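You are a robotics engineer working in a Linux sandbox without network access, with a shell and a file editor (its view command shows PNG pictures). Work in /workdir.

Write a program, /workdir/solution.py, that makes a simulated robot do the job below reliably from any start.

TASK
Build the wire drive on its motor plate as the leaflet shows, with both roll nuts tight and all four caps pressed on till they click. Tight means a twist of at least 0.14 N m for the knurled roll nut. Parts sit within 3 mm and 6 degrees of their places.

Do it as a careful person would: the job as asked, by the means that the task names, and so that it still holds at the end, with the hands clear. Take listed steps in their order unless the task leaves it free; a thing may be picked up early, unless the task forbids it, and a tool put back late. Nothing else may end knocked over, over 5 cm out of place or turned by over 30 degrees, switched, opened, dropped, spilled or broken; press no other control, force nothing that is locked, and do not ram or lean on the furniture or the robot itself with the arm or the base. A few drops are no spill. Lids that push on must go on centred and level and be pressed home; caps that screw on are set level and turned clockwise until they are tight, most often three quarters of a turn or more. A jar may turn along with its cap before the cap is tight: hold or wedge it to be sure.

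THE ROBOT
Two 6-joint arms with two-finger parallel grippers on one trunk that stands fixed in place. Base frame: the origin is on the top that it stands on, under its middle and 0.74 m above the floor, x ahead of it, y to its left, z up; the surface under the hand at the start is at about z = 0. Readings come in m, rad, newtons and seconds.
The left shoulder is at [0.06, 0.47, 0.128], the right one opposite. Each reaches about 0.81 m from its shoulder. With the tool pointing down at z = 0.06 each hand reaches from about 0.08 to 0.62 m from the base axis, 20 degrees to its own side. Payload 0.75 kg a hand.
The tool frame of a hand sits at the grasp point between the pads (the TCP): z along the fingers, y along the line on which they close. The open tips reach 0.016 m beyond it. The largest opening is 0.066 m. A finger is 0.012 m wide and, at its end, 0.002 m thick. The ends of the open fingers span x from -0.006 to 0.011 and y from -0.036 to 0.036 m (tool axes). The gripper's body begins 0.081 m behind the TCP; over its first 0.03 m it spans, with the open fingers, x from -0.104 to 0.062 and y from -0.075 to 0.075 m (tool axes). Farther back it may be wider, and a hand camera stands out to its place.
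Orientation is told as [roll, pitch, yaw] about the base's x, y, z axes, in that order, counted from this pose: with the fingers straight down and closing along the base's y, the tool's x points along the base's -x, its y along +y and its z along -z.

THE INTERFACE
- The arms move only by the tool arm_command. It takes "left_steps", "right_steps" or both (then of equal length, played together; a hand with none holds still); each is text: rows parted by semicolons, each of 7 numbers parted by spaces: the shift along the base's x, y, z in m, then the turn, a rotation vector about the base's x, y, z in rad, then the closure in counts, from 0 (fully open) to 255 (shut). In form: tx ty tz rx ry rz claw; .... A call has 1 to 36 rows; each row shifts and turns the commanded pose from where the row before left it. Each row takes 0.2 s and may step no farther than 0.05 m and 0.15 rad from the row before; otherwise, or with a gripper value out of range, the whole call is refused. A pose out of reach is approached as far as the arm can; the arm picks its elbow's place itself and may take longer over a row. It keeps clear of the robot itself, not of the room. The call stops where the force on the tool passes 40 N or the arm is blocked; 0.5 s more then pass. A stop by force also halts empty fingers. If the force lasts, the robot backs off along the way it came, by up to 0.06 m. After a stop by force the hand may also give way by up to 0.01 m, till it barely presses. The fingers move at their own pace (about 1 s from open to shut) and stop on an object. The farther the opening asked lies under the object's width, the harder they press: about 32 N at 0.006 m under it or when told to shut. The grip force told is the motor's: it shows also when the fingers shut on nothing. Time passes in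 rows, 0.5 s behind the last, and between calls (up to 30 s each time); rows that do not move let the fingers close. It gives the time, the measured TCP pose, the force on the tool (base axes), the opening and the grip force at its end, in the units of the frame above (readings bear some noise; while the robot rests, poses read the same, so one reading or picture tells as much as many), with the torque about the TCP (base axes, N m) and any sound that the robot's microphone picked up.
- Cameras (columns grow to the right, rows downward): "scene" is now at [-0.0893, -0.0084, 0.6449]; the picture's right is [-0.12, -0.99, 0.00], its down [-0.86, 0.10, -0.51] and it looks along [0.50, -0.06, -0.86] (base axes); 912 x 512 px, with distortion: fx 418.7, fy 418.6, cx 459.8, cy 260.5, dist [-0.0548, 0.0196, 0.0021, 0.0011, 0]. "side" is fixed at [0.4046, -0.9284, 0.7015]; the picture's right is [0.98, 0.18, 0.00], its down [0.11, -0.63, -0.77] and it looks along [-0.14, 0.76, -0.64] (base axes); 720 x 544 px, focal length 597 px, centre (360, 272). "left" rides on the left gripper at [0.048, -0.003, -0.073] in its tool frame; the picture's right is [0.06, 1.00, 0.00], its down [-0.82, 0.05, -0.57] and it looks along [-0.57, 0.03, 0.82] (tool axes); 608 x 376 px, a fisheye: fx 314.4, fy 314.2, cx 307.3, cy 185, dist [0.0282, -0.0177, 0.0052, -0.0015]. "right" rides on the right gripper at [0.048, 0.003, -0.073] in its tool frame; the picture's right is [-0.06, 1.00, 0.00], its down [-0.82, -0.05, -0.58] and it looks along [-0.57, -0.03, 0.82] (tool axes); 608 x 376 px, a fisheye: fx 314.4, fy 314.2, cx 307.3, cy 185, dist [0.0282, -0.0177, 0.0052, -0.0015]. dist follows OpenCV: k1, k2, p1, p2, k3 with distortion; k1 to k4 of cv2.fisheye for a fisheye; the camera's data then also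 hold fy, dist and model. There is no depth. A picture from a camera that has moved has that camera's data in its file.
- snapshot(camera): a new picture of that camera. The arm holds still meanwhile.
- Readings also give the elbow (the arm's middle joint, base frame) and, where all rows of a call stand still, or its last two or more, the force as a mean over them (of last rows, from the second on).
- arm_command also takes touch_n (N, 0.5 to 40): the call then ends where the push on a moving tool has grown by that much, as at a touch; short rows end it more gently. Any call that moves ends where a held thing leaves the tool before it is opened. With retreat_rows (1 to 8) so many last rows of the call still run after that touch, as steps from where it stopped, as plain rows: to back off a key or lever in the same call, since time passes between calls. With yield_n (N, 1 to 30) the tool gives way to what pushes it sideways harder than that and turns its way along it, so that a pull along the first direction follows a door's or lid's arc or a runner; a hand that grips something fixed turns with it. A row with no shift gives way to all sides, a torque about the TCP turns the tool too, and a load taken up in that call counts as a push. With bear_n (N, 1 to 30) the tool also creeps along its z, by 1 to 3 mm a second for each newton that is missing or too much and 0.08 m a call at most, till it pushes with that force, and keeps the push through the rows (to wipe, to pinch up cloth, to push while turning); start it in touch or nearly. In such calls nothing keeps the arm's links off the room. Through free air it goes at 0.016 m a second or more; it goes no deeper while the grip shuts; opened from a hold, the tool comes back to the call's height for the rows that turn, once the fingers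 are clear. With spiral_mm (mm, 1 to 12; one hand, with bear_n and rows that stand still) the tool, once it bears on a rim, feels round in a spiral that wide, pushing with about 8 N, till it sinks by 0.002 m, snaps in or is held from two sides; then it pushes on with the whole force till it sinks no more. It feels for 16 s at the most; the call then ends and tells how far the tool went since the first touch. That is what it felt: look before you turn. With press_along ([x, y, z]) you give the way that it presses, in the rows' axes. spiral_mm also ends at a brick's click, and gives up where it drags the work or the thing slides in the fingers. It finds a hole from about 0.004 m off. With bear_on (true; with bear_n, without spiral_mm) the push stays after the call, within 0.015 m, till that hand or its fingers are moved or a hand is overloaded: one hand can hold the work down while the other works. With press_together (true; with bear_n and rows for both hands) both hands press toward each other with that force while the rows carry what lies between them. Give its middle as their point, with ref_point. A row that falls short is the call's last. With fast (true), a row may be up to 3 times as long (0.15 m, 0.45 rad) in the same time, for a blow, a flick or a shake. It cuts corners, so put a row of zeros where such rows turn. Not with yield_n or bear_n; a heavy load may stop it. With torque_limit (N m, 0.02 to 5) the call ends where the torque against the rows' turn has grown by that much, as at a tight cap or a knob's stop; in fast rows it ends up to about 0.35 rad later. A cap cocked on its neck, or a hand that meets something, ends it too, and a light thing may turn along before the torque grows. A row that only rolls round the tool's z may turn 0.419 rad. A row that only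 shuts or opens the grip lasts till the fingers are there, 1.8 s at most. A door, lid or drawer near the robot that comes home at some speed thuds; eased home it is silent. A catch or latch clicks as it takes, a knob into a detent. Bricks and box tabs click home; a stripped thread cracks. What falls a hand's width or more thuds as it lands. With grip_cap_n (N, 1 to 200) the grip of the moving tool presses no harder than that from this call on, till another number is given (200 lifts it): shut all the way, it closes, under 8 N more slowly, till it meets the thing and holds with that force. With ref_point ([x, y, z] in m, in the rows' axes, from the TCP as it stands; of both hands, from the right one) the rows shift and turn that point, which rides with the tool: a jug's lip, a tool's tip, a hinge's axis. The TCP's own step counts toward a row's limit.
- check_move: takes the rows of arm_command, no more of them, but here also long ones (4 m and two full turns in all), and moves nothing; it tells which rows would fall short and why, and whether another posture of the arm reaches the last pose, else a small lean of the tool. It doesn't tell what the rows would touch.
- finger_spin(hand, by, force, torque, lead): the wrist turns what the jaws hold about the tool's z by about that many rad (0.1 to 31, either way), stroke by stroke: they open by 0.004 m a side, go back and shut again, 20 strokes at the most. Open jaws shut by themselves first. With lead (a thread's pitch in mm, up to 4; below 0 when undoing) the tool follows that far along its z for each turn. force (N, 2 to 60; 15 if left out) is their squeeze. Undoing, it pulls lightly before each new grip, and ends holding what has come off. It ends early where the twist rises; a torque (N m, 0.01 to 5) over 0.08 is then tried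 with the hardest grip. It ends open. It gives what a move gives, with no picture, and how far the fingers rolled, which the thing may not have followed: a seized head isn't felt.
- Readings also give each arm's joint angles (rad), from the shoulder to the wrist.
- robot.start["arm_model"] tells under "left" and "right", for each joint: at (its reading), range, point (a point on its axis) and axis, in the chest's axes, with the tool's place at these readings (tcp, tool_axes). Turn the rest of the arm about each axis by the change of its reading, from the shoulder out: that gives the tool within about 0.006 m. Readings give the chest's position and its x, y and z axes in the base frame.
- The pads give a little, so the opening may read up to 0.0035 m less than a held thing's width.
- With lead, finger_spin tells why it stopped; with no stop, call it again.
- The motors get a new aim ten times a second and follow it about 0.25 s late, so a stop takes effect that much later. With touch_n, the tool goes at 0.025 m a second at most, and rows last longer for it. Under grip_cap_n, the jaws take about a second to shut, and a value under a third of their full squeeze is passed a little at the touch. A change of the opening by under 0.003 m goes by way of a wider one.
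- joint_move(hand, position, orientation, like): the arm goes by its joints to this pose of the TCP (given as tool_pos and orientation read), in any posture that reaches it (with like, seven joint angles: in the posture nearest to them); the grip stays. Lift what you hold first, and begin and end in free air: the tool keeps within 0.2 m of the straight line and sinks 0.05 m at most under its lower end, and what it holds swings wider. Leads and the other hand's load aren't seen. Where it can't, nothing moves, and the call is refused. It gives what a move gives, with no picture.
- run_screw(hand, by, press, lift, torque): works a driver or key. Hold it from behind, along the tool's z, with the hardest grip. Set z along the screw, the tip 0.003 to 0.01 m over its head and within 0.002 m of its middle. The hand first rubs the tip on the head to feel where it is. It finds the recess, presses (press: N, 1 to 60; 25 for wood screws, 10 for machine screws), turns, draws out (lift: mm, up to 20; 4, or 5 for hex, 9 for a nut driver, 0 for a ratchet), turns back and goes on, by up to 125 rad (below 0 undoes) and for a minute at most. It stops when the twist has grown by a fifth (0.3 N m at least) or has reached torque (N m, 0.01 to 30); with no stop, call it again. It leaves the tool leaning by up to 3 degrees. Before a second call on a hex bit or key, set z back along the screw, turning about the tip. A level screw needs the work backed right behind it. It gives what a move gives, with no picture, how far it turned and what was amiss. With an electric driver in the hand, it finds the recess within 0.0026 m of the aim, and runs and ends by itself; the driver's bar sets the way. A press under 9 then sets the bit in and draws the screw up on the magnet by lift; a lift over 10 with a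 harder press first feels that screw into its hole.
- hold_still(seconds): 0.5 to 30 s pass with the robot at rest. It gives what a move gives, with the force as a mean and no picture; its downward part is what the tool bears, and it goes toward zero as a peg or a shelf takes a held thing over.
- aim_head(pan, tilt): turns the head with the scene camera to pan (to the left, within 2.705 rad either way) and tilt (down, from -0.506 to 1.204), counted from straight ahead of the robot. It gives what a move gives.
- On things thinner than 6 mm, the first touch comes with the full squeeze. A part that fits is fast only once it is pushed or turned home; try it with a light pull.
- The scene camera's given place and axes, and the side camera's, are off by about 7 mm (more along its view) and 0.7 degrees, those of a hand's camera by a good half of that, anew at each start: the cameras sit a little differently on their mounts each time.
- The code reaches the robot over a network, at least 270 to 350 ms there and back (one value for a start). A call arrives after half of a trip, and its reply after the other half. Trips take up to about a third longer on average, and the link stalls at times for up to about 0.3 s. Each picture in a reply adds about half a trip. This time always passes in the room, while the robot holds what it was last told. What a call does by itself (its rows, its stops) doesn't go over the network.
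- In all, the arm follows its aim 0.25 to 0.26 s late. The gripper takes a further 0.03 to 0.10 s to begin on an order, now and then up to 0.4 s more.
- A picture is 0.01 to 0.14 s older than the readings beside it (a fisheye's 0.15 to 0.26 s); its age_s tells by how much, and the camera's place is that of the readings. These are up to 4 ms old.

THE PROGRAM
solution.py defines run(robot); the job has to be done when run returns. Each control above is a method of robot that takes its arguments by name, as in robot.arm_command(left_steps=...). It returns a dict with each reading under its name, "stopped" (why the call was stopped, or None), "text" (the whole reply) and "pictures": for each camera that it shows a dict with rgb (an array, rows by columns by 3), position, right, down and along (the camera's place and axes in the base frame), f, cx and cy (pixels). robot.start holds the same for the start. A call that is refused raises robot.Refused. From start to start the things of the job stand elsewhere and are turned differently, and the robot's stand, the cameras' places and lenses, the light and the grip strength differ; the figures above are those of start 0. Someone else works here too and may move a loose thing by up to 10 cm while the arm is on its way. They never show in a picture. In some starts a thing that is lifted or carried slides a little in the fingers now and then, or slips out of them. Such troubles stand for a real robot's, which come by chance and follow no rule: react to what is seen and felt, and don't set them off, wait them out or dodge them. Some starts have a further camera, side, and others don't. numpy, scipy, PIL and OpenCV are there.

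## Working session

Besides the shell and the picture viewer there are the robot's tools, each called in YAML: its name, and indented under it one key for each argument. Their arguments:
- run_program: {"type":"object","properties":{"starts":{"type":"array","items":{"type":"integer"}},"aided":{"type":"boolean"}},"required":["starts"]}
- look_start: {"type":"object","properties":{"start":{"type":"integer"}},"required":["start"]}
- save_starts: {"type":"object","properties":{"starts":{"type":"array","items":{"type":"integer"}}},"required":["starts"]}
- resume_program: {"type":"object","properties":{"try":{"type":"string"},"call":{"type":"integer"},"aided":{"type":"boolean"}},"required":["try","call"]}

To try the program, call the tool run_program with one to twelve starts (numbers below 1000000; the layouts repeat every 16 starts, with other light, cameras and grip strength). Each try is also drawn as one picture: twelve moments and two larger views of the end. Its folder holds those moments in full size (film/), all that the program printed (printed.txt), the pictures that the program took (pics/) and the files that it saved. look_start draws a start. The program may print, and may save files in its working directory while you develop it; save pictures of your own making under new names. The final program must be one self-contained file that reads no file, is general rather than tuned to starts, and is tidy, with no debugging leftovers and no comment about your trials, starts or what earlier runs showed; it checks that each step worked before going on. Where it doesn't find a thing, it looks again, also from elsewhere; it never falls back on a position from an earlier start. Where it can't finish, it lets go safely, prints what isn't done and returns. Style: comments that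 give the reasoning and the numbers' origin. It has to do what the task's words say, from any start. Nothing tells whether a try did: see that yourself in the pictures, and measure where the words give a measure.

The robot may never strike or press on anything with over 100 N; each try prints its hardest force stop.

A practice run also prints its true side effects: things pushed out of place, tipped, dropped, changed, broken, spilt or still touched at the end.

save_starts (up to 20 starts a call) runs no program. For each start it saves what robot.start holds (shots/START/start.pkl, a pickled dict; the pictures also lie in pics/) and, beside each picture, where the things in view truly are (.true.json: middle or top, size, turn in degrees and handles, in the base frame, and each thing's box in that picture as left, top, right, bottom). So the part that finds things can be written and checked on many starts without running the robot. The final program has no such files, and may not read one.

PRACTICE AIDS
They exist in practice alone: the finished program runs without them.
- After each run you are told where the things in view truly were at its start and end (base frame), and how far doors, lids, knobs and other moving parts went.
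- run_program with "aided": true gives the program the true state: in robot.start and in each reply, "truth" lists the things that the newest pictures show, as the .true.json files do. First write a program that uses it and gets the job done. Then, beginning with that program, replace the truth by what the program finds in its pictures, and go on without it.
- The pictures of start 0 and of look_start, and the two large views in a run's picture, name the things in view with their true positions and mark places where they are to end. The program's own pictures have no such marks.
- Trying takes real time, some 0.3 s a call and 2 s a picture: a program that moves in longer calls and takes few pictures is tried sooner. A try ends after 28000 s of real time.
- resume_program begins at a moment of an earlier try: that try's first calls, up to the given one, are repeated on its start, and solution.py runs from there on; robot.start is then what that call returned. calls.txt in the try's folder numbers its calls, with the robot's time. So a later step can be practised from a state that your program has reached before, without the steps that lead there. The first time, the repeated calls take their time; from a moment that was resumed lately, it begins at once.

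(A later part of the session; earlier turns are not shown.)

```bash
cd /workdir && cat src/k_handling.py
```

```text
from j_scout import *


# ----------------------------------------------------------------------------------------------
# Taking parts up and setting them down
# ----------------------------------------------------------------------------------------------

class Load:
    """The part in a hand. `frame` is its pose in the tool's axes, `seen` what the camera made of that pose."""

    def __init__(self, arm, kind, grip, frame):
        self.arm, self.kind, self.grip, self.frame = arm, kind, grip, frame
        self.seen, self.score = inverse(arm.mount) @ frame, 0.0

    @property
    def place(self):
        return self.arm.tool @ self.frame

    @property
    def pinch(self):
        """Where the pads hold the part, in its frame: y runs across the pads and z up."""
        up = unit(self.arm.tool[2, :3] * (1, 0, 1))
        return inverse(self.frame) @ pose(FINGERTIP - 4 * MM * UP, np.array([np.cross([0, 1, 0], up), [0, 1, 0], up]).T)

    def fit(self, view, others, sigmas, starts):
        """The best fit from the last pose and from several steps of the pinch."""
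        pinch = self.pinch
        prior = sure(*np.maximum(sigmas, [0.0015, 0.0005, 0.002, 0, 0, 0]), about=pinch)
        fits = [fit_edges(view.picture, [(self.kind.shape, np.eye(4))], nudged(self.seen @ pinch, start) @ inverse(pinch),
                          prior, view.fingers() + others, search=6, centre=self.seen, widths=(4, 2.5, 1.2))
                for start in np.array([(0, 0, 0, 0, 0, 0)] + starts, float)]
        return max(fits, key=lambda fit: fit.score + 0.04 * (fit is fits[0]))

    def adopt(self, fit, sigmas):
        information, gap = fit.tempered(self.kind.size), step_between(self.seen, fit.frame)
        old = self.frame @ self.pinch; pinch = self.pinch  # dev
        self.frame = nudged(self.frame, np.linalg.solve(information + sure(*sigmas, about=self.pinch), information @ gap))
        log("    moved in hand", round(gap @ information @ gap), np.round(step_between(old, self.frame @ pinch) * [1e3, 1e3, 1e3, 57, 57, 57], 1))  # dev
        self.seen = fit.frame

    def settle(self, view, others):
        """Closing fingers shove and turn a part a little, but it still rests where it lay."""
        sigmas = 0.001, 0.0005, 0.0002, 0.005, 0.008, 0.15 if self.kind.period else 0.003
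        turns = [0.08, -0.08, 0.16, -0.16] if self.kind.period > 3 else []
        fit = self.fit(view, others, sigmas, [(0, 0, 0, 0, 0, turn) for turn in turns])
        show("held " + self.kind.name, view, fit)  # dev
        self.score = fit.score
        if fit.score > 0.33:
            self.adopt(fit, sigmas)

    def watch(self, view, others):
        """Follows a part that slides down the pads or tips between them. False where it can't be made out."""
        sigmas = 0.0005, 0.0003, 0.004, 0.01, 0.15, 0.05 if self.kind.period else 0.001
        still = fit_edges(view.picture, [(self.kind.shape, np.eye(4))], self.seen, sure(*[0.1 * MM] * 3, *[0.003] * 3),
                          view.fingers() + others, widths=(1.2,))
        tilts = np.arange(-3, 4) * 0.15 if still.score < 0.6 * self.score else (-0.15, 0, 0.15)
        fit = self.fit(view, others, sigmas, [(0, 0, -0.008, 0, 0, 0)] + [
            (0, 0, slide, 0, tilt, 0) for slide in (0, -0.004) for tilt in tilts if slide or tilt])
        show("held " + self.kind.name + " %.2f" % still.score, view, fit)  # dev
        # Edges behind the part can lift a wrong pose's score by 0.1, and six errors of noise sum to under 12 in squares.
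        gap = step_between(self.seen, fit.frame)
        in_sight = fit.score > 0.55 * self.score
        if in_sight and fit.score > still.score + 0.12 and gap @ fit.tempered(self.kind.size) @ gap > 12:
            self.adopt(fit, sigmas)
        return in_sight


class Handler(Scout):
    def sight_load(self, view):
        in_sight = self.load.watch(view, view.seen(self.bench.bodies()))
        tell_held(self)  # dev
        return in_sight

    def lose(self, part, why):
        self.bench.miss(part)
        raise Setback("the %s %s" % (part.kind.name, why))

    def approach(self, part, pick):
        """Brings the open fingers down around a part, with two looks at it on the way."""
        arm, grasp = pick.arm, pick.grasp
        arm.opening = arm.OPEN
        tool = part.frame @ grasp.frame
        rise = 0.065 + 0.03 * min(tool[2, 0], 0)               # a hand that leans on its camera's side sees less far down
        self.travel(arm, arm.tool_at(climb(arm, tool, tool[2, 3] + rise)[-1]))
        view = View(arm)
        self.note(view)
        if part not in self.bench.loose:
            raise Setback("the %s lies otherwise than it seemed" % part.kind.name)
        if not self.sight_part(view, part, 0.006):
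            self.lose(part, "is not where it seemed to be")
        if crowding_cost(self.bench.room(but=part), part.frame @ grasp.frame, pick.opening, pick.least - 1.5 * MM) == math.inf:
            raise Setback("there is less room around the %s than it seemed" % part.kind.name)
        arm.opening = pick.opening
        tool = part.frame @ grasp.frame
        arm.check(arm.above(tool, 0.03), arm.above(tool, 0.01), tool)
        arm.go(arm.above(tool, 0.03))
        arm.go(arm.above(tool, 0.01))
        if not self.sight_part(View(arm), part, 0.002):
            self.lose(part, "is not between the fingers")
        tool, bias = part.frame @ grasp.frame, np.zeros(3)
        for gain in (0.9, 0.6, 0.5):
            arm.come_down_to(shifted(tool, bias))
            error = apply(arm.tool, FINGERTIP) - apply(tool, FINGERTIP)
            bias -= gain * np.clip(error, -3 * MM, 3 * MM)
            log("  at grip", np.round(error * 1000, 1))  # dev
            if np.linalg.norm(error * (1, 1, 0.6)) < 1.1 * MM:
                break

    def take_up(self, part, pick):
        arm, grip = pick.arm, pick.grasp.grip
        arm.shunned.append(part.frame @ pick.grasp.frame)      # till it has worked
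        self.approach(part, pick)
        try:
            arm.set_opening(0.0)
            log("  gripped", round(arm.width * 1000, 1), "off", np.round(step_between(part.frame @ pick.grasp.frame, arm.tool) * 1000, 1), arm.force)  # dev
            if not -4.5 * MM < arm.width - grip.width < 2.5 * MM:              # the pads give by up to 3.5 mm
                self.lose(part, "is not what the fingers closed on")
        except Setback:
            arm.set_opening(pick.opening)
            raise
        held = inverse(arm.tool) @ part.frame
        held[1, 3] -= apply(held, grip.point)[1]               # the fingers have centred it
        self.bench.loose.remove(part)
        self.load = Load(arm, part.kind, grip, held)
        view = View(arm)
        self.load.settle(view, view.seen(self.bench.bodies()))
        arm.shunned.pop()
        arm.go(arm.above(arm.tool, 0.03))

    def let_go(self, arm, opening, ease=True):
        if ease:
            arm.relax()
        self.load = None
        arm.set_opening(opening)
        arm.go(shifted(arm.tool, CLEAR * UP))

    def set_down(self, goal):
        load = self.load
        self.travel(load.arm, shifted(goal @ inverse(load.frame), 0.025 * UP))
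        self.sight_load(View(load.arm))
        tool = goal @ inverse(load.frame)
        if min(finger_height(tool, load.grip.wide), *self.bench.room().gaps(tool, load.grip.wide)) < 0:
            raise Setback("the %s has tipped in the fingers" % load.kind.name)
        load.arm.check(tool)
        load.arm.come_down_to(shifted(tool, 4 * MM * UP))
        load.arm.lower(tool, 3 * MM)
        part = Thing(load.kind, goal, 0.5)
        part.move_to(load.place)
        self.bench.loose.append(part)
        if part.tilt > 0.01:                   # it is yet to be seen how it comes to rest
            self.bench.miss(part)
        self.let_go(load.arm, load.grip.wide)

    def empty_hands(self):
        """After a setback, sets the load down on the table, or notes where it was lost."""
        load, arm = self.load, self.load.arm
        arm.set_opening(0.0)
        if arm.width < 4 * MM:
            self.bench.miss(Thing(load.kind, load.place))
            self.load = None
            tell_drop(self, load)  # dev
            return
        if arm.tool[2, 3] < 0.16:
            arm.go(shifted(arm.tool, 0.03 * UP))               # off the pin, if it is on one
        self.placed = None
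        self.sight_load(View(arm))
        goal = find_spot(arm, self.bench.room(), load.kind, load.grip, inverse(load.frame), load.place[:3, 3])
        if goal is None:
            raise Setback("there is no room to set the %s down" % load.kind.name)
        self.set_down(goal)
```

```bash
cd /workdir && cat src/l_job.py
```

```text
from k_handling import *


# ----------------------------------------------------------------------------------------------
# The job
# ----------------------------------------------------------------------------------------------

# Where a part is tried next when it won't go down: (distance in mm, bearing, turn in degrees) in widening rings.
FEELING = [pose((r * MM * math.cos(a * DEG), r * MM * math.sin(a * DEG), 0), rot_z(turn * DEG)) for r, a, turn in (
    (0, 0, 0), (0, 0, 3), (0.7, 0, -3), (0.7, 120, 5), (0.7, 240, -5), (0.9, 60, 1), (0.9, 180, -1), (0.9, 300, 7),
    (1.6, 0, 0), (1.6, 60, 2), (1.6, 120, -2), (1.6, 180, 0), (1.6, 240, 2), (1.6, 300, -2))]
STROKE = 2.5                                   # rad to either side; the wrist's limit is 3.0
PITCH = 1 * MM                                 # of the nuts' thread
TIGHT = 0.28                                   # N m at the wrist's motor: the task's 0.14 and up to as much of friction

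# A part that has been brought over its seat, with the hand's pose for it and the arm's count of clicks till then.
Placed = namedtuple("Placed", "arm seat tool clicks")


class Job(Handler):
    def tool_for(self, place):
        return self.bench.plate.frame @ place @ inverse(self.load.frame)

    def sight_both(self):
        """The load's pose in the plate's frame, from one picture of the two."""
        view = View(self.load.arm)
        if not self.sight_load(view):
            raise Setback("the %s has slipped in the fingers" % self.load.kind.name)
        seen = inverse(view.arm.mount) @ self.load.frame
        plate = self.sight_plate(view, [(self.load.kind.shape, seen)])
        return inverse(inverse(view.camera) @ self.bench.plate.frame if plate is None else plate) @ seen

    def line_up(self, place, bias):
        """Brings the load to a pose over the plate by sight, and gives the bias of the aim that it took."""
        tolerance = (0.3 if self.load.kind in (FEED_ROLL, NUT) else 0.6) * MM
        for gain in (0.85, 0.6, 0.5, 0.5):
            self.load.arm.come_down_to(self.tool_for(shifted(place, bias)))
            aimed = self.load.arm.reach(self.tool_for(place))
            error = (self.sight_both() - place)[:3, 3]
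            # What this picture has just taught about the calibration and the grip is no fault of the aim.
            learnt = (inverse(self.bench.plate.frame) @ self.load.arm.tool_at(aimed) @ self.load.frame - place)[:3, 3]
            log("  over", np.round(error * 1000, 2), "learnt", np.round(learnt * 1000, 1), "bias", np.round(bias * 1000, 1))  # dev
            bias = np.clip(bias - gain * (error - learnt), -3 * MM, 3 * MM)
            if np.linalg.norm(error[:2]) < tolerance:
                break
        return bias

    def check_grip(self, seat, planned):
        """A part that has tipped in the fingers is better set down and gripped anew, above all one that fits closely."""
        tool, kind = self.tool_for(seat), self.load.kind
        most = {NUT: 2.5, FEED_ROLL: 5, PRESSURE_ROLL: 5}.get(kind, 10) * DEG
        if angle_between(tool[:3, 2], planned[:3, 2]) > most or min(self.bench.room().gaps(tool, self.load.grip.loose)) < 0:
            raise Setback("the %s has tipped in the fingers" % kind.name)

    def insert(self, seat):
        """Brings the load down on its seat with a light push, and feels about for it where it meets something."""
        arm, kind = self.load.arm, self.load.kind
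        planned = self.tool_for(seat)
        self.travel(arm, shifted(planned, (kind.lead + HOVER) * UP))
        self.placed = Placed(arm, seat, planned, arm.clicks)
        self.sight_both()
        self.check_grip(seat, planned)
        arm.check(self.tool_for(seat))
        arm.shunned.append(planned)            # till it has worked
        height, bias = kind.lead, np.zeros(3)
        home = kind.lead / 2 if kind in (FEED_ROLL, PRESSURE_ROLL) else 3 * MM         # a roll slides the rest by itself
        for offset in FEELING:
            if height > kind.lead - 8 * MM:
                bias = self.line_up(shifted(seat @ offset, (kind.lead + 4 * MM) * UP), bias)
                self.check_grip(seat, planned)
            else:                              # it is on its pin, and only its turn can be wrong
                arm.come_down_to(self.tool_for(shifted(seat @ pose(rotation=offset[:3, :3]), bias + (height + 3 * MM) * UP)))
            height = arm.lower(self.tool_for(seat), 3.5 * MM)
            if 3 * MM < height < kind.lead - 2 * MM and kind is not NUT:
                if not kind.period:
                    arm.wriggle()
                height = arm.lower(self.tool_for(seat), 3 * MM)
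            if height < home or kind is NUT:
                arm.shunned.pop()
                return
        raise Setback("the %s won't go down on its seat" % kind.name)

    def sight_seat(self, arm, kind, seat):
        """How far over its seat a part sits; None where it is not on it at all."""
        view = View(arm)
        plate = self.sight_plate(view, view.seen([(kind.shape, self.bench.plate.frame @ seat)]))
        plate = inverse(view.camera) @ self.bench.plate.frame if plate is None else plate
        others = view.fingers() + [(shape, plate @ at) for shape, at in self.bench.assembly()]
        prior = sure(0.0005, 0.0005, 0.004, 0.02, 0.02, 0.08 if kind.period else 0.001)
        fits = [fit_edges(view.picture, [(kind.shape, np.eye(4))], plate @ shifted(seat, height * UP), prior, others, search=4)
                for height in np.arange(0, kind.lead + 3 * MM, 3 * MM)]
        fit = max(fits, key=lambda fit: fit.score + 0.05 * (fit is fits[0]))
        show("seated " + kind.name, view, fit, plate @ seat)  # dev
        tell_truth(self, kind, seat)  # dev
        # A part scores 0.65 or more. An empty seat stays under 0.5, unless the fit strays to what is beside or below it.
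        x, y, height = step_between(plate @ seat, fit.frame)[:3]
        return height if merit(kind, fit) > 0.5 and height > -2.5 * MM and math.hypot(x, y) < 2.5 * MM + height / 4 else None

    def stroke(self, arm, seat, free, push=0.0):
        """Turns the nut clockwise about its own axis as far as the wrist goes. False where it resists before that.

        On a nut that has stopped, the pads roll off sideways by 13 mm a radian. So after the first `free` radians,
        the twist and the nut's place between the pads are checked every 0.3 rad.
        """
        axis = (self.bench.plate.frame @ seat)[:3, 3]
        turns = np.arange(0, STROKE - arm.angles[5], 0.147)
        aims = arm.aims_along([arm.reach(spun(arm.tool, axis, -turn)) for turn in turns], push)
        for piece in np.split(np.array(aims), range(max(2, np.sum(turns < free)), len(aims), 2)):
            arm.send(piece)
            off_middle = abs(apply(inverse(arm.tool), axis)[0] - FINGERTIP[0])
            DBG.setdefault('tw', []).append((round(arm.twist, 2), round(off_middle * 1000, 1)))  # dev
            if arm.twist > 0.18 or off_middle > 2.5 * MM:
                nut_report(self, arm, seat, "resists")  # dev
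                return False
        nut_report(self, arm, seat, "stroke")  # dev
        return True

    def regrip(self, arm, seat):
        """From above the nut, turns the wrist far back and grips anew by sight. Gives the nut's height over its seat."""
        place = pose((self.bench.plate.frame @ seat)[:3, 3])
        tool = place @ Grasp(NUT.grips[0], yaw_of(arm.tool[:3, :3] @ FINGERS_DOWN) + arm.angles[5] + STROKE, 0.0).frame
        arm.follow(between(arm.angles, arm.reach(shifted(tool, CLEAR * UP))))
        height = self.sight_seat(arm, NUT, seat)
        if height is None:
            raise Setback("the roll nut is not on its stud")
        arm.come_down_to(shifted(tool, max(height, 0) * UP))
        arm.set_opening(0.0)
        nut_report(self, arm, seat, "shut")  # dev
        return height

    @staticmethod
    def tighten(arm):
        """Winds the wrist's servo up against the nut, to about where the pads slip. True if the nut bore enough."""
        twists = [0.0]
        while len(twists) < 16 and twists[-1] < 0.37:
            arm.put(np.r_[arm.aim[:5], arm.angles[5] + 0.05])
            twists.append(arm.twist)
        log("  wind", np.round(twists, 2))  # dev
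        return max(twists) > TIGHT

    def start_thread(self, arm, seat):
        self.stroke(arm, seat, 0.0, push=2.0)
        low = arm.tool
        arm.send(arm.aims_along([arm.reach(shifted(low, 5 * MM * UP))]))       # a pull of 4 N at the most
        nut_report(self, arm, seat, "pull")  # dev
        if (arm.tool - low)[2, 3] > 2.5 * MM:
            raise Setback("the roll nut hasn't caught its thread")

    def screw_down(self, arm, seat):
        """Turns a nut that has caught its thread till it is tight. False if it doesn't get so."""
        free = True
        for _ in range(12):                    # the thread has 5.2 turns, which is 7 strokes
            try:
                height = self.regrip(arm, seat)
                if not free and height < 1.8 * MM and self.tighten(arm):
                    return True
                free = self.stroke(arm, seat, (height - 1.8 * MM) / PITCH * 2 * math.pi)
            finally:
                self.let_go(arm, NUT.grips[0].wide)
        return False

    def press_on(self, arm, kind, seat):
        """Presses a cap that stands on its pin with the shut fingertips, ever harder till it clicks."""
        clicks = arm.clicks
        arm.set_opening(0.0)
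        lowest = FINGERTIP - np.clip(8 * arm.tool[2, 0], -1, 1) * np.array([FINGERTIP_HALF, 0, 0])
        top = apply(self.bench.plate.frame @ seat, kind.shape.corners[:, 2].max() * UP)
        touching = shifted(arm.tool, top - apply(arm.tool, lowest))
        arm.come_down_to(shifted(touching, 6 * MM * UP))
        arm.lower(touching, 3.5 * MM)
        home = arm.reach(shifted(arm.tool, -1 * MM * UP))
        for push in (6, 10, 14, 18, 22):
            if arm.clicks == clicks and (arm.tool - touching)[2, 3] > -5 * MM:
                arm.put(arm.aims_along([home], push)[0])
                log("  push", push, np.round((arm.tool - touching)[:3, 3] * 1000, 1), arm.force)  # dev
        arm.go(shifted(touching, 0.018 * UP))
        arm.set_opening(arm.OPEN)

    def carry(self, kind, seat):
        """Takes a part of a kind to its seat, or to a place on the way there."""
        if not (self.survey([kind]) or self.survey([kind]) or self.bench.lying(kind)):
            raise Failure("no %s is to be found" % kind.name)
        parts = sorted(self.bench.lying(kind), key=lambda part: -part.score)[:self.bench.to_fit(kind)]
        part = max(parts, key=lambda part: (part.frame[2, 3] > PLATE_HEIGHT, part.frame[1, 3] * seat[1, 3]))
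        plan = plan_carry(self.arms, self.bench.room(but=part), part, self.bench.plate.frame @ seat)
        log("##", kind.name, np.round(part.frame[:2, 3], 3), "TILT %.0f -> %.0f" % (part.tilt / DEG, Thing(kind, plan.goal).tilt / DEG) * int(part.tilt > 0.1), plan.pick.arm.side, "cost %.1f" % plan.cost, "lean %.0f" % (plan.pick.grasp.lean / DEG), "final" if plan.final else np.round(plan.goal[:2, 3], 3), clock())  # dev
        arm, grip, seat = plan.pick.arm, plan.pick.grasp.grip, inverse(self.bench.plate.frame) @ plan.goal
        self.take_up(part, plan.pick)
        fumble(self)  # dev
        if not plan.final:
            self.set_down(plan.goal)
        elif kind is NUT:                      # begin with the wrist turned far back, for a long first stroke
            self.insert(seat @ pose(rotation=rot_z(arm.reach(self.tool_for(seat))[5] + STROKE)))
            self.start_thread(arm, seat)
            self.let_go(arm, grip.wide)
        else:
            self.insert(seat)
            self.let_go(arm, grip.loose, ease=kind not in CAPS)                # easing off may pull enough to pop a cap

    def check_seat(self, kind, most):
        """The height of the part just placed over its seat. If that is over `most`, the part is to be fetched anew."""
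        arm, seat, tool, _ = self.placed
        for rise in (CLEAR, CLEAR + 0.015):
            above = shifted(tool, rise * UP)
            if np.linalg.norm((arm.tool - above)[:3, 3]) > 0.012:
                self.travel(arm, above)
            if arm.opening < arm.OPEN:
                arm.set_opening(arm.OPEN)
            height = self.sight_seat(arm, kind, seat)
            if height is not None and height < most:
                return height
        self.placed = None
        if height is None:
            self.lose(Thing(kind, self.bench.plate.frame @ seat), "is not on its seat")
        self.bench.loose.append(Thing(kind, self.bench.plate.frame @ shifted(seat, height * UP)))
        raise Setback("the %s is stuck %.0f mm over its seat" % (kind.name, height / MM))

    def press_home(self, arm, kind, seat, clicks):
        """A cap is home when it has clicked and sits under 0.7 mm high. One that is not rests 1.4 to 2.2 mm high."""
        for _ in range(2):
            if self.check_seat(kind, kind.lead + 1 * MM) < 1 * MM and arm.clicks > clicks:
                return
            self.press_on(arm, kind, seat)
        self.check_seat(kind, 2.5 * MM if arm.clicks > clicks else 0.7 * MM)

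    def build_in(self, kind, seat):
        """One step of the leaflet. After a setback, it goes on from where it had got to."""
        if self.load:
            self.empty_hands()
        for _ in range(4):                     # up to two carries to stand a part up, and one to pass it on
            if not self.placed:
                self.carry(kind, seat)
        if not self.placed:
            raise Setback("the %s hasn't got to its seat" % kind.name)
        arm, seat, _, clicks = self.placed
        if kind in CAPS:
            self.press_home(arm, kind, seat, clicks)
        elif kind is NUT:
            self.check_seat(kind, kind.lead + 1 * MM)
            if not self.screw_down(arm, seat):
                self.check_seat(kind, 4 * MM)
                raise Setback("the roll nut is not tight")
        else:
            self.check_seat(kind, 2.5 * MM)
        self.bench.fitted.append((kind, seat))
        self.placed = None

    def clear_hands(self):
        if self.load:
            self.empty_hands()
        for arm in self.arms:
            self.park(arm)

    def get_ready(self):
        persevere(3, self.find_fixtures)
        for arm in self.arms:
            persevere(3, self.calibrate, arm)
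        self.lookouts = Lookouts(self.arms, self.bench)
        checkpoint(self, -1)  # dev
        self.survey(KINDS)

    def build(self):
        for kind, seat in STEPS[len(self.bench.fitted):]:
            checkpoint(self, len(self.bench.fitted))  # dev
            persevere(12, self.build_in, kind, seat)


def run(robot):
    job = Job(robot)
    job = dev_job(job)  # dev
    try:
        job.get_ready()
        job.build()
    except Failure as failure:
        print("Can't finish:", failure)
        print("Not fitted:", ", ".join(kind.name for kind, _ in STEPS[len(job.bench.fitted):]))
    else:
        print("The wire drive is built: both nuts are tight and all four caps are pressed home.")
    try:
        if job.bench.plate:
            persevere(4, job.clear_hands)
    except Failure as failure:
        print("The hands are not clear:", failure)
```

```bash
cd /workdir && cat src/j_scout.py src/g_bench.py
```

```text
from i_finding import *


# ----------------------------------------------------------------------------------------------
# Getting about and getting to know the bench
# ----------------------------------------------------------------------------------------------

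def level(frame, height):
    return pose((*frame[:2, 3], height), rot_z(yaw_of(frame)))


class Scout:
    """Moves the arms through free air and keeps track of where everything is."""

    def __init__(self, robot):
        self.robot = robot
        self.arms = [Arm(robot, side) for side in ("left", "right")]
        self.calibration = Calibration(self.arms)
        self.bench = Bench(self.arms)
        self.lookouts = self.load = self.placed = None
        self.random = np.random.default_rng(0)                 # so that a second look is from elsewhere
        self.glimpses = []                     # places of blobs that could not be made out

    @staticmethod
    def rest_pose(arm):
        return pose(arm.kinematics.shoulder * (1, 1, 0) + (0.24, 0, 0.24), FINGERS_DOWN)

    def park(self, arm):
        if abs(arm.angles[0]) > 0.3:
            arm.follow(route(arm, self.bench.room(), self.rest_pose(arm)))

    def travel(self, arm, goal):
        """Goes to a pose in free air, once the other arm is out of the way."""
        self.park(self.arms[arm is self.arms[0]])
        arm.follow(route(arm, self.bench.room(), goal, self.load))

    def head_picture(self, pan, tilt):
        self.robot.aim_head(pan=pan, tilt=tilt)
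        return Picture(self.robot.snapshot(camera="scene")["pictures"]["scene"])

    def find_fixtures(self):
        for arm in self.arms:
            # Nothing is known yet, so each hand is first drawn in at its height and only then swung aside.
            rest = arm.angles_for(self.rest_pose(arm))
            drawn_in = np.r_[arm.angles[0], rest[1:5], arm.angles[5]]
            arm.follow(between(arm.angles, drawn_in) + between(drawn_in, rest))
        for pan, tilt in ((0, 0.95), (0.4, 0.95), (-0.4, 0.95), (0, 1.2)):
            picture = self.head_picture(pan, tilt)
            fit = find_plate(picture)
            log("plate", round(fit.score, 2), np.round((picture.told @ fit.frame)[:3, 3], 3))  # dev
            if fit.score > 0.55:
                self.bench.plate = Thing(None, level(picture.told @ fit.frame, PLATE_HEIGHT))
                self.bench.leaflet = find_leaflet(picture, fit.frame)
                return
        raise Setback("the motor plate is not in sight")

    def sight_fingers(self, view):
        fit = find_fingers(view)
        show("fingers", view, fit)  # dev
        if fit.score > 0.78:
            self.calibration.add(view.arm, view.angles, None, fit, 0.06)

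    def sight_plate(self, view, others=()):
        plate = self.bench.plate
        known = sum(arm is view.arm and thing is plate for arm, _, thing, _, _ in self.calibration.sightings)
        others = view.fingers() + list(others)
        if known >= 3:
            expected, prior = view.expect(plate.frame, 0.002, 0.002, 0.002, 0.01, 0.01, 0.01)
            fit = fit_edges(view.picture, self.bench.assembly(), expected, prior, others, search=10)
        else:
            # The wrist may be rolled by several degrees, which no shift of the outline makes up for.
            expected, prior = view.expect(plate.frame, 0.012, 0.012, 0.004, 0.01, 0.01, 0.02)
            fit = Fit(expected)
            for turn in (0, -0.06, 0.06, -0.12, 0.12, -0.18, 0.18):
                if fit.score < 0.6:
                    rough = fit_edges(view.picture, self.bench.assembly(), expected @ pose(rotation=rot_z(turn)), prior,
                                      others, search=80, widths=(6, 4))
                    fine = fit_edges(view.picture, self.bench.assembly(), rough.frame, prior, others, search=8,
                                     widths=(5, 3, 1.2))
                    fit = max(fit, fine, key=lambda option: option.score)
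        show("plate", view, fit, expected)  # dev
        if fit.score > 0.52 and fit.count > 100:
            self.calibration.add(view.arm, view.angles, plate, fit, 0.1)
            return fit.frame
        return None

    def viewpoint(self, arm, target, yaw, lean, distance):
        """A pose from which the hand looks at a point; it leans out further where the arm falls short."""
        outward = target - arm.kinematics.shoulder
        heading = rot_z(math.atan2(outward[1], outward[0]))
        room = self.bench.room()
        for more in np.r_[0, 10, -10, 20, -20, 30, 40, 50, 60] * DEG:
            turn = heading @ rot_y(lean[0] - more) @ rot_x(lean[1]) @ rot_z(yaw) @ FINGERS_DOWN
            sight_line = apply(arm.mount, unit([0, -0.25, 1]) * distance)      # just past the fingertips
            tool = pose(target - turn @ sight_line, turn)
            if tool[2, 3] > 0.07 and at_ease(arm, room, tool):
                return tool
        return None

    def calibrate(self, arm):
        """Looks at the own fingers and then at the plate from several sides."""
        sightings = 0
        for number, (yaw, pitch, roll) in enumerate(np.array(
                [(0, 0, 0), (-60, 0, 15), (-130, 0, 0), (-20, -25, -15), (60, 5, -15), (130, -10, 10), (20, 20, 0)]) * DEG):
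            tool = self.viewpoint(arm, apply(self.bench.plate.frame, (0.015, 0, 0)), yaw, (pitch, roll), 0.215)
            if tool is None:
                continue
            arm.opening = (66, 66, 45, 66, 55, 35, 66)[number] * MM
            self.travel(arm, tool)
            view = View(arm)
            self.sight_fingers(view)
            sightings += self.sight_plate(view) is not None
        log("calibrated", arm.side, sightings, np.round(arm.errors * 1000), np.round(np.sqrt(np.diag(arm.doubt)) * 1000, 1), np.round(self.bench.plate.frame[:3, 3], 4))  # dev
        if sightings < 3:
            raise Setback("the %s hand's camera doesn't make out the plate" % arm.side)

    def sight_part(self, view, part, doubt):
        """Fits a part at rest that is thought to lie within about `doubt` of its place."""
        expected, prior = view.expect(part.frame, doubt, doubt, 0.002, 0.01, 0.01, 0.1 if part.period else 0.001)
        reach = int(np.clip(2.5 * doubt * view.picture.focal[0] / np.linalg.norm(expected[:3, 3]), 6, 70))
        others = view.fingers() + view.seen(self.bench.bodies(but=part))

        def best_fit(start, turns, search):
            return max((fit_edges(view.picture, [(part.kind.shape, np.eye(4))], start @ pose(rotation=rot(turn * part.frame[2, :3])),
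                                  prior, others, search, widths=(4, 2.5, 1.2)) for turn in turns), key=lambda fit: fit.score)

        unsure = doubt > 5 * MM and part.period
        fit = best_fit(expected, np.array([0, -1, 1] if unsure else [0]) * min(0.12, part.period / 3), reach)
        if unsure and part.period == PINION.period:     # only its small square hole tells four of its teeth apart
            fit = best_fit(fit.frame, np.arange(4) * PINION.period / 4, 6)
        show(part.kind.name, view, fit, expected)  # dev
        if fit.score < 0.4:
            return False
        part.move_to(view.camera @ fit.frame)
        self.calibration.add(view.arm, view.angles, part, fit, part.kind.size)
        return True

    def note(self, view):
        """Brings the list of loose parts up to date with what a view shows."""
        scan, loose = Scan(view, self.bench), self.bench.loose
        covered = {part: scan.under(part) for part in loose}
        for part, (share, blob) in covered.items():
            near = np.linalg.norm(part.middle - scan.camera[:3, 3]) < 0.35
            # A dark part may merge with its shadow and leave no blob, but its edges still show.
            if near and share > 0.8 and not blob and scan.weigh(blob, part)[1].score < 0.4:
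                log("gone", part.kind.name, np.round(part.frame[:2, 3], 3))  # dev
                self.bench.miss(part)
        for blob in scan.blobs:
            part, fit = scan.identify(blob, self.bench.wanted())
            known = [old for old in loose if covered.get(old, (0, 0))[1] == blob or np.linalg.norm(old.middle - part.middle) < 0.016]
            if len(known) > 1 or (known and covered.get(known[0], (0, 0))[0] < 0.6):
                continue
            score = part.score
            if known:
                old = known[0]
                old_score, old_fit = scan.weigh(blob, old)
                if part.is_toppled(old):
                    same = 1.1 * evidence(old.kind, old_fit) > evidence(part.kind, fit)
                else:                          # what a better view has shown counts for a part's being what it was
                    same = old_score + 0.05 + 0.3 * max(old.score - old_score, 0) > score
                if same:
                    part, fit, score = old, old_fit, old_score
                    part.score = max(part.score, score)
                elif old_fit.score > 0.5 and np.linalg.norm(old.middle - part.middle) > 0.03:
                    known = []                 # two parts that overlap in this view
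            if score < (0.36 if blob in scan.cut else 0.3):
                if not known:
                    self.glimpses.append(scan.places[blob])
                continue
            if part not in loose:
                log("found", part.kind.name, np.round(part.frame[:2, 3], 3), "%.2f" % score, "cut" * (blob in scan.cut), "TILT %.0f" % (part.tilt / DEG) * int(part.tilt > 0.1), ["%s %.2f" % (old.kind.name, old.score) for old in known])  # dev
                loose[:] = [other for other in loose if other not in known] + [part]
            if score > 0.45 and np.linalg.norm(fit.frame[:3, 3]) < 0.36:
                self.calibration.add(view.arm, view.angles, part, fit, part.kind.size)

    def look_from(self, arm, tool):
        arm.opening = arm.OPEN
        try:
            self.travel(arm, tool)
        except Setback as setback:
            print("Setback:", setback)
        self.note(View(arm))

    def look_at(self, place, distance):
        """Looks at a place on the table from a side where little is in the way."""
        options = [(arm, self.viewpoint(arm, place, yaw, (0, 0), distance)) for arm in self.arms for yaw in range(-2, 3)]
        options = [(arm, tool) for arm, tool in options if tool is not None]
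        if options:
            values = [min(open_around(arm, tool, self.bench, [place])[0][0], 0.03) - 0.03 * tool[2, 2]
                      - 0.03 * np.linalg.norm((tool - arm.tool)[:3, 3]) + self.random.uniform(0, 0.005) for arm, tool in options]
            self.look_from(*options[np.argmax(values)])
            log("glimpse", np.round(place, 3), len(self.bench.loose))  # dev

    def search(self, last_places):
        """Goes through the steps of a search: where parts were last, the whole table, and then unclear blobs."""
        poses, shown = self.lookouts.poses, self.lookouts.shown
        unseen, arm = np.ones(shown.shape[1]), None
        self.glimpses = []
        for place in last_places:
            yield self.look_at(place, 0.25)
            for glimpse in [glimpse for glimpse in self.glimpses if np.linalg.norm(glimpse - place) < 0.1]:
                yield self.look_at(glimpse, 0.18)
            unseen += 100 * np.exp(-np.sum(np.square((self.lookouts.patches - place) / 0.09), axis=1))
        while (shown @ unseen).max() > 3:
            efforts = [1 + 3 * (other is not arm) + 0.2 * np.abs(other.kinematics.solve(tool) - other.angles).max()
                       for other, tool in poses]
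            best = np.argmax(shown @ unseen / efforts * self.random.uniform(1, 1.2, len(poses)))
            arm, tool = poses[best]
            unseen[shown[best]] = 0
            yield self.look_from(arm, tool)
            log("survey", arm.side, len(self.bench.loose))  # dev
        visited = []
        for place in self.glimpses[::-1]:
            if all(np.linalg.norm(other - place) > 0.03 for other in visited + [part.middle for part in self.bench.loose]):
                visited.append(place)
                yield self.look_at(place, 0.18)

    def survey(self, kinds):
        """Searches till all parts of these kinds are known. False if they are not by the end."""
        def done():
            return all(len(self.bench.lying(kind)) >= self.bench.to_fit(kind) for kind in kinds)

        return done() or any(done() for _ in self.search([self.bench.strays[kind] for kind in kinds if kind in self.bench.strays]))
from f_arm import *


# ----------------------------------------------------------------------------------------------
# What is where, and the room that the hand has
# ----------------------------------------------------------------------------------------------

# The robot's own parts on the table: the head's post, which leans backwards, and an arm's turret and sole.
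POST = Shape([disc(50, 0, 25, "unknown"), disc(38, 0, 75, "unknown"),
              Solid([turned([(24, 0), (24, 1)], "unknown", x).rings[0] / MM + (0, 0, z) for x, z in ((0, 0), (-75, 400))],
                    "unknown", 12)])
TURRET = Shape([disc(72, 0, 80, "unknown"), disc(82, 80, 250, "unknown"), block(-195, -60, -50, 50, 0, 80, "unknown", 8)])
SOLE = Shape([turned([(110, 0), (110, 8)], "black", corners=8)])
PLATE_HULL = Shape([block(-63, 92, -113, 113, -70, 0, "unknown", 50), block(-67, 96, -123, 123, -70, -63, "unknown", 50),
                    block(-40, 84, -102, 102, 0, 22, "unknown", 50)])
LEAFLET_HULL = Shape([Solid([rectangle(-4, 270, -214, 214, 0), rectangle(146, 156, -214, 214, 263)], "unknown", 50)])

# The plate is bolted near the middle of a table of 0.8 x 1.4 m, with a wall behind (plate's frame, from head pictures).
TABLE_MIDDLE, TABLE_HALF, WALL = np.array([0.02, 0.0]), np.array([0.4, 0.7]), 0.45


class Bench:
    """The plate, the parts that are fitted on it (kind, seat) and those that lie about."""

    def __init__(self, arms):
        self.plate = self.leaflet = None       # the leaflet's pose is kept in the plate's frame
        self.fitted, self.loose = [], []
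        self.strays = {}                       # where a part of each kind was last, if one has gone astray
        self.feet = np.array([arm.kinematics.shoulder * (1, 1, 0) for arm in arms])
        self.robot_bodies = [(POST, np.eye(4))] + [(TURRET, pose(foot)) for foot in self.feet]
        self.soles = [(SOLE, pose(foot)) for foot in self.feet]
        # Points on what edges alone don't cover: the card, the plate's top, the stand under it and the wall.
        self.card = grid([0], np.arange(-0.21, 0.211, 0.01), np.arange(0, 0.3, 0.01)) @ LEAFLET_LEAN.T
        self.faces = np.vstack([grid(np.linspace(-0.056, 0.086, 19), np.linspace(-0.106, 0.106, 27), [0]),
                                grid([-0.056, 0.086], np.linspace(-0.106, 0.106, 27), np.arange(-0.06, 0, 0.01)),
                                grid(np.linspace(-0.056, 0.086, 19), [-0.106, 0.106], np.arange(-0.06, 0, 0.01)),
                                grid([WALL], np.arange(-0.8, 0.8, 0.02), np.arange(-0.06, 0.5, 0.02))])

    def to_fit(self, kind):
        return sum(other is kind for other, _ in STEPS) - sum(other is kind for other, _ in self.fitted)

    def lying(self, kind):
        return [part for part in self.loose if part.kind is kind]

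    def miss(self, part):
        self.strays[part.kind] = part.middle * (1, 1, 0)
        if part in self.loose:
            self.loose.remove(part)

    def wanted(self):
        """The parts that are still to be fitted, in each way that they may lie. Only strays can have toppled."""
        return [Thing(kind, lie) for kind in KINDS if self.to_fit(kind)
                for lie in (kind.lies if kind in self.strays else [kind.resting(np.eye(3))])]

    def on_table(self, points, margin):
        return np.all(np.abs(apply(inverse(self.plate.frame), points)[:, :2] - TABLE_MIDDLE) < TABLE_HALF - margin, axis=1)

    def from_feet(self, points):
        return np.linalg.norm((points[:, None] - self.feet)[..., :2], axis=2).min(axis=1)

    def assembly(self):
        """The plate with what is fitted, in the plate's frame."""
        return [(PLATE, np.eye(4))] + [(kind.shape, seat) for kind, seat in self.fitted]

    def bodies(self, but=None):
        return ([(shape, self.plate.frame @ at) for shape, at in self.assembly() + [(LEAFLET, self.leaflet)]]
                + [(part.kind.shape, part.frame) for part in self.loose if part is not but] + self.robot_bodies + self.soles)

    def screens(self):
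        """What always hides a part of the table, in rough shapes."""
        return [(PLATE_HULL, self.plate.frame), (LEAFLET_HULL, self.plate.frame @ self.leaflet)] + self.robot_bodies

    def room(self, but=None):
        faces = apply(self.plate.frame, np.vstack([self.faces, apply(self.leaflet, self.card)]))
        return Room(np.vstack([apply(at, shape.cloud) for shape, at in self.bodies(but)] + [faces]))


class Room:
    """Tells how far the hand stays from a cloud of points on everything that it must not touch."""

    AMPLE = 30 * MM

    def __init__(self, points):
        self.points, self.tree = points, cKDTree(points)

    def around(self, position, radius=0.3):
        near = np.linalg.norm(self.points[:, :2] - position[:2], axis=1) < radius
        return Room(np.vstack([self.points[near], [9.0, 9.0, 9.0]]))

    def gaps(self, tool, opening):
        """The least distance of the fingers, and of the rest of the hand; `AMPLE` at most."""
        local = (self.points - tool[:3, 3]) @ tool[:3, :3]
        local = local[(local[:, 2] < 0.016 + self.AMPLE) & (np.abs(local[:, 1]) < 0.075 + self.AMPLE)
                      & (np.abs(local[:, 0] + 0.02) < 0.085 + self.AMPLE)]
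        hand = HAND.distance(local[local[:, 2] < self.AMPLE - 0.068]).min(initial=self.AMPLE)
        local[:, 1] = np.abs(local[:, 1]) - opening / 2
        return (FINGER_HULL.distance(local).min(initial=self.AMPLE),
                min(hand, apply(tool, HAND.corners)[:, 2].min(), apply(tool, FINGER_HULL.corners[:8])[:, 2].min()))

    def gap_of(self, shape, frame):
        return min(self.AMPLE, self.tree.query(apply(frame, shape.cloud[::4]), distance_upper_bound=self.AMPLE)[0].min())
```

```bash
cd /workdir && cat src/f_arm.py
```

```text
from e_calibration import *


# ----------------------------------------------------------------------------------------------
# One arm
# ----------------------------------------------------------------------------------------------

class Setback(Exception):
    """A step went wrong in a way that another attempt may mend."""


class Failure(Exception):
    """The job can't go on."""


def persevere(attempts, action, *arguments):
    """Tries an action till it ends without a setback."""
    for _ in range(attempts):
        try:
            return action(*arguments)
        except Setback as setback:
            print("Setback:", setback)
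    raise Failure("%d attempts in a row went wrong" % attempts)


class Arm:
    """Moves an arm by true poses, making up for the errors of its readings and for its soft, sticky joints."""

    OPEN = 66 * MM
    STIFFNESS = np.array([43, 265, 227, 78, 37, 10.4])     # N m / rad of the servos

    def __init__(self, robot, side):
        self.robot, self.side = robot, side
        self.kinematics = Kinematics(robot.start, side)
        self.errors, self.doubt = 0 * Calibration.PRIOR, np.diag(Calibration.PRIOR ** 2)
        self.clicks = 0                        # caps heard to snap on, less those heard to pop off
        self.take(robot.start)
        self.lens = Picture(robot.start["pictures"][side])
        self.told_mount = inverse(self.tool) @ self.lens.told
        self.opening = self.OPEN               # as commanded; `width` is what is read
        self.aim = None                        # the joint angles that the servos are told, where known
        self.shunned = []                      # poses at which something has gone wrong

    def take(self, reply):
        self.readings = reply[self.side + "_joint angles"]
        self.angles = self.kinematics.from_readings(self.readings)
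        self.width = reply[self.side + "_gripper_width"]
        self.force = np.array(reply[self.side + "_wrist_force"], float)  # dev
        self.moment = np.array(reply[self.side + "_moment"], float)
        heard = " ".join(re.findall(r"heard: (.*)", reply.get("text", "")))
        self.clicks += heard.count("snap") - heard.count("pop")
        return reply

    def accept(self, reply):
        """Takes a move's readings. A stop is a setback, and leaves the aim unknown."""
        self.take(reply)
        if reply["stopped"] or "out of reach" in reply["text"]:
            self.aim = None
            raise Setback("the %s arm stopped: %s" % (self.side, reply["stopped"] or "out of reach"))

    @property
    def mount(self):
        return nudged(self.told_mount, self.errors[6:12])

    @property
    def base(self):
        shoulder = self.kinematics.shoulder
        return pose(shoulder + self.errors[12:15], rot([*self.errors[15:], 0])) @ pose(-shoulder)

    @property
    def tool(self):
        return self.tool_at(self.angles)

    @property
    def twist(self):
        """The wrist's clockwise torque: the mean of what its servo's lag and its motor's reading tell."""
        return (self.STIFFNESS[5] * (self.aim - self.angles)[5] + self.moment[2]) / 2

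    def tool_at(self, angles):
        return self.base @ self.kinematics.tool(angles + self.errors[:6])

    def angles_for(self, tool, margin=0.03):
        """What the joints read at a true pose; None where the arm can't get there."""
        angles = self.kinematics.solve(inverse(self.base) @ tool)
        if angles is None:
            return None
        angles = wrap(angles - self.errors[:6])
        # The robot won't straighten the elbow to under 0.15 rad, and a straight wrist would spin the forearm.
        bent = min(angles[2], angles[4]) > 0.2 + margin
        return angles if bent and self.kinematics.within_limits(angles, margin) else None

    def reach(self, tool):
        angles = self.angles_for(tool, 0.0)
        if angles is None:
            raise Setback("out of the %s arm's reach" % self.side)
        return angles

    def too_close(self, angles):
        """How far the TCP is inside the margin that the robot keeps from the arm's turret (check_move's, and 6 mm)."""
        x, y, z = self.kinematics.tool(angles)[:3, 3] - self.kinematics.shoulder * (1, 1, 0)
        return max(0.0, np.interp(z, [0.01, 0.035], [0.11, 0.142]) - math.hypot(x, y))

    def above(self, tool, rise):
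        """A pose so much higher, and further out if the turret is in the way."""
        tool = shifted(tool, rise * UP)
        angles, outward = self.angles_for(tool), unit((tool[:3, 3] - self.kinematics.shoulder) * (1, 1, 0))
        return tool if angles is None else shifted(tool, self.too_close(angles) * outward)

    def lag(self, angles, sense):
        """Reading minus aim at rest: the sag under the arm's weight, less the friction's play (both measured)."""
        links = self.kinematics.links(angles)
        outward = np.array([math.cos(angles[0]), math.sin(angles[0]), 0])
        elbow, wrist, tip = ((links[i][:3, 3] - links[0][:3, 3]) @ outward for i in (2, 4, 6))
        sag = np.array([0, 37 * wrist, 28 * (wrist - elbow), 0, 150 * (tip - wrist), 0])
        play = np.array([3.5, 1.5 + 25 * wrist, 7.5, 4, 5, 2.7])
        return (sag - sense * play) * 1e-3

    def aims_along(self, path, pushes=0.0):
        """The aims that take the joints through `path`, while the tool pushes down by so many newtons."""
        aims, settled, sense = [], self.angles.copy(), np.zeros(6)
        for angles, push in zip(path, np.broadcast_to(pushes, len(path))):
            turning = np.abs(angles - settled) > 0.0007        # half a step of the encoders
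            sense[turning] = np.sign(angles - settled)[turning]
            settled[turning] = angles[turning]
            strain = -push * self.kinematics.jacobian(angles + self.errors[:6])[2] / self.STIFFNESS
            if push:
                sense[1:3] = np.sign(strain[1:3])
            aims.append(settled - self.lag(settled, sense) + strain)
        return aims

    def rows(self, aims):
        """A row for each aim, and more where a step is too long."""
        rows, last = [], self.kinematics.tool(self.aim)
        claw = 255 * (1 - min(self.opening / self.OPEN, 1.0))
        for aim in aims:
            tool = self.kinematics.tool(aim)
            step = np.r_[tool[:3, 3] - last[:3, 3], rotvec(tool[:3, :3] @ last[:3, :3].T)]
            count = 1 + int(max(np.linalg.norm(step[:3]) / 0.049, np.linalg.norm(step[3:]) / 0.149))
            rows += [" ".join("%.6f" % value for value in step / count) + " %.0f" % claw] * count
            last = tool
        return [{self.side + "_steps": "; ".join(rows[first:first + 36])} for first in range(0, len(rows), 36)]

    def send(self, aims):
        if self.aim is None:
            self.relax()
        calls, self.aim = self.rows(aims), aims[-1]
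        for steps in calls:
            try:
                self.accept(self.robot.arm_command(**steps))
            except self.robot.Refused as refusal:
                self.aim = None
                raise Setback("the %s arm refused a move: %s" % (self.side, refusal)) from refusal

    def check(self, *way):
        """Asks the robot about the way through some poses: it keeps margins of its own from its body."""
        reply = self.robot.check_move(**self.rows(self.aims_along([self.reach(tool) for tool in way]))[0])
        if "short by" in reply["text"]:
            self.shunned += [way[-1]] * 3
            raise Setback("the %s arm would come too near the robot's body" % self.side)

    def put(self, aim):
        """Sets an aim close by. Rows come to rest with a scatter of 1 mm, joint_move with a third of that."""
        tool = self.kinematics.tool(aim)
        turn = tool[:3, :3] @ FINGERS_DOWN
        orientation = [math.atan2(turn[2, 1], turn[2, 2]), -math.asin(turn[2, 0]), yaw_of(turn)]
        try:
            reply = self.robot.joint_move(hand=self.side, position=tool[:3, 3].tolist(), orientation=orientation,
                                          like=self.readings)
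        except self.robot.Refused:
            log("joint_move refused", traceback.format_exc()[-200:])  # dev
            if self.aim is None:
                self.aim = self.angles
            self.send([aim])
        else:
            self.aim = aim
            self.accept(reply)

    def relax(self):
        """Aims at where the arm is, so that it neither moves nor presses."""
        self.put(self.aims_along([self.angles])[0])

    def follow(self, path):
        """Goes through joint angles in free air."""
        aims = self.aims_along(path)
        if len(aims) > 1:
            self.send(aims[:-1])
        self.put(aims[-1])
        if np.abs(self.angles - path[-1]).max() > 0.04:
            raise Setback("the %s arm fell short" % self.side)

    def go(self, goal, pace=12 * MM):
        """Goes along the straight line to a pose."""
        start = self.tool
        step = step_between(start, goal)
        count = max(2, math.ceil(np.linalg.norm(step[:3]) / pace), math.ceil(np.linalg.norm(step[3:]) / 0.12))
        self.follow([self.reach(nudged(start, step * (i + 1) / count)) for i in range(count)])

    def come_down_to(self, goal):
        """Arrives from 5 mm above and a little aside, so that every joint has just turned the same way as ever.

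        A joint at rest breaks loose with a jump of about 1 mm at the tool, so no finer trim is had without that.
        """
        run_up = self.reach(self.above(goal, 5 * MM)) + (0.007, 0, 0, -0.014, 0, 0.014)
        run_up[1] = min(run_up[1], self.reach(goal)[1] - 0.006)                # far out, rising alone leaves the shoulder still
        for aim in self.aims_along([run_up, self.reach(goal)]):
            self.put(aim - (0, 0.0015, 0, 0, -0.0025, 0))      # so far the shoulder and wrist coast after a short step
        DBG['servo'].append(dict(side=self.side, n=DBG['n'], want=self.reach(goal), run_up=run_up, q=self.angles))  # dev

    def lower(self, goal, overtravel):
        """Goes on down after `come_down_to` till the tool trails its aim by `overtravel`, which presses 0.85 N a mm.

        Each joint's lag is left as it is. Gives the height over the pose `goal` at which the tool has stopped.
        """
        meant = height = (self.tool - goal)[2, 3]
        trace = [meant]  # dev
        while height - meant < overtravel and meant > -overtravel - 3 * MM:
            depth = min(4 * MM, overtravel + 1.5 * MM - (height - meant))
            clicks = self.clicks
            self.put(self.aim + self.reach(shifted(self.tool, -depth * UP)) - self.angles)
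            meant, height = meant - depth, (self.tool - goal)[2, 3]
            trace.append(height)  # dev
            if self.clicks > clicks:
                break
        log("  lower", np.round(np.array(trace) * 1000, 1), self.force)  # dev
        return height

    def wriggle(self):
        """Turns the tool to and fro about the upright through its fingertips, while it goes on pressing."""
        aim, step = self.aim, self.reach(spun(self.tool, apply(self.tool, FINGERTIP), 0.1)) - self.angles
        for share in (1, -1, 0):
            self.put(aim + share * step)

    def set_opening(self, opening):
        if self.aim is None:
            self.relax()
        self.opening = opening
        self.send([self.aim])
```

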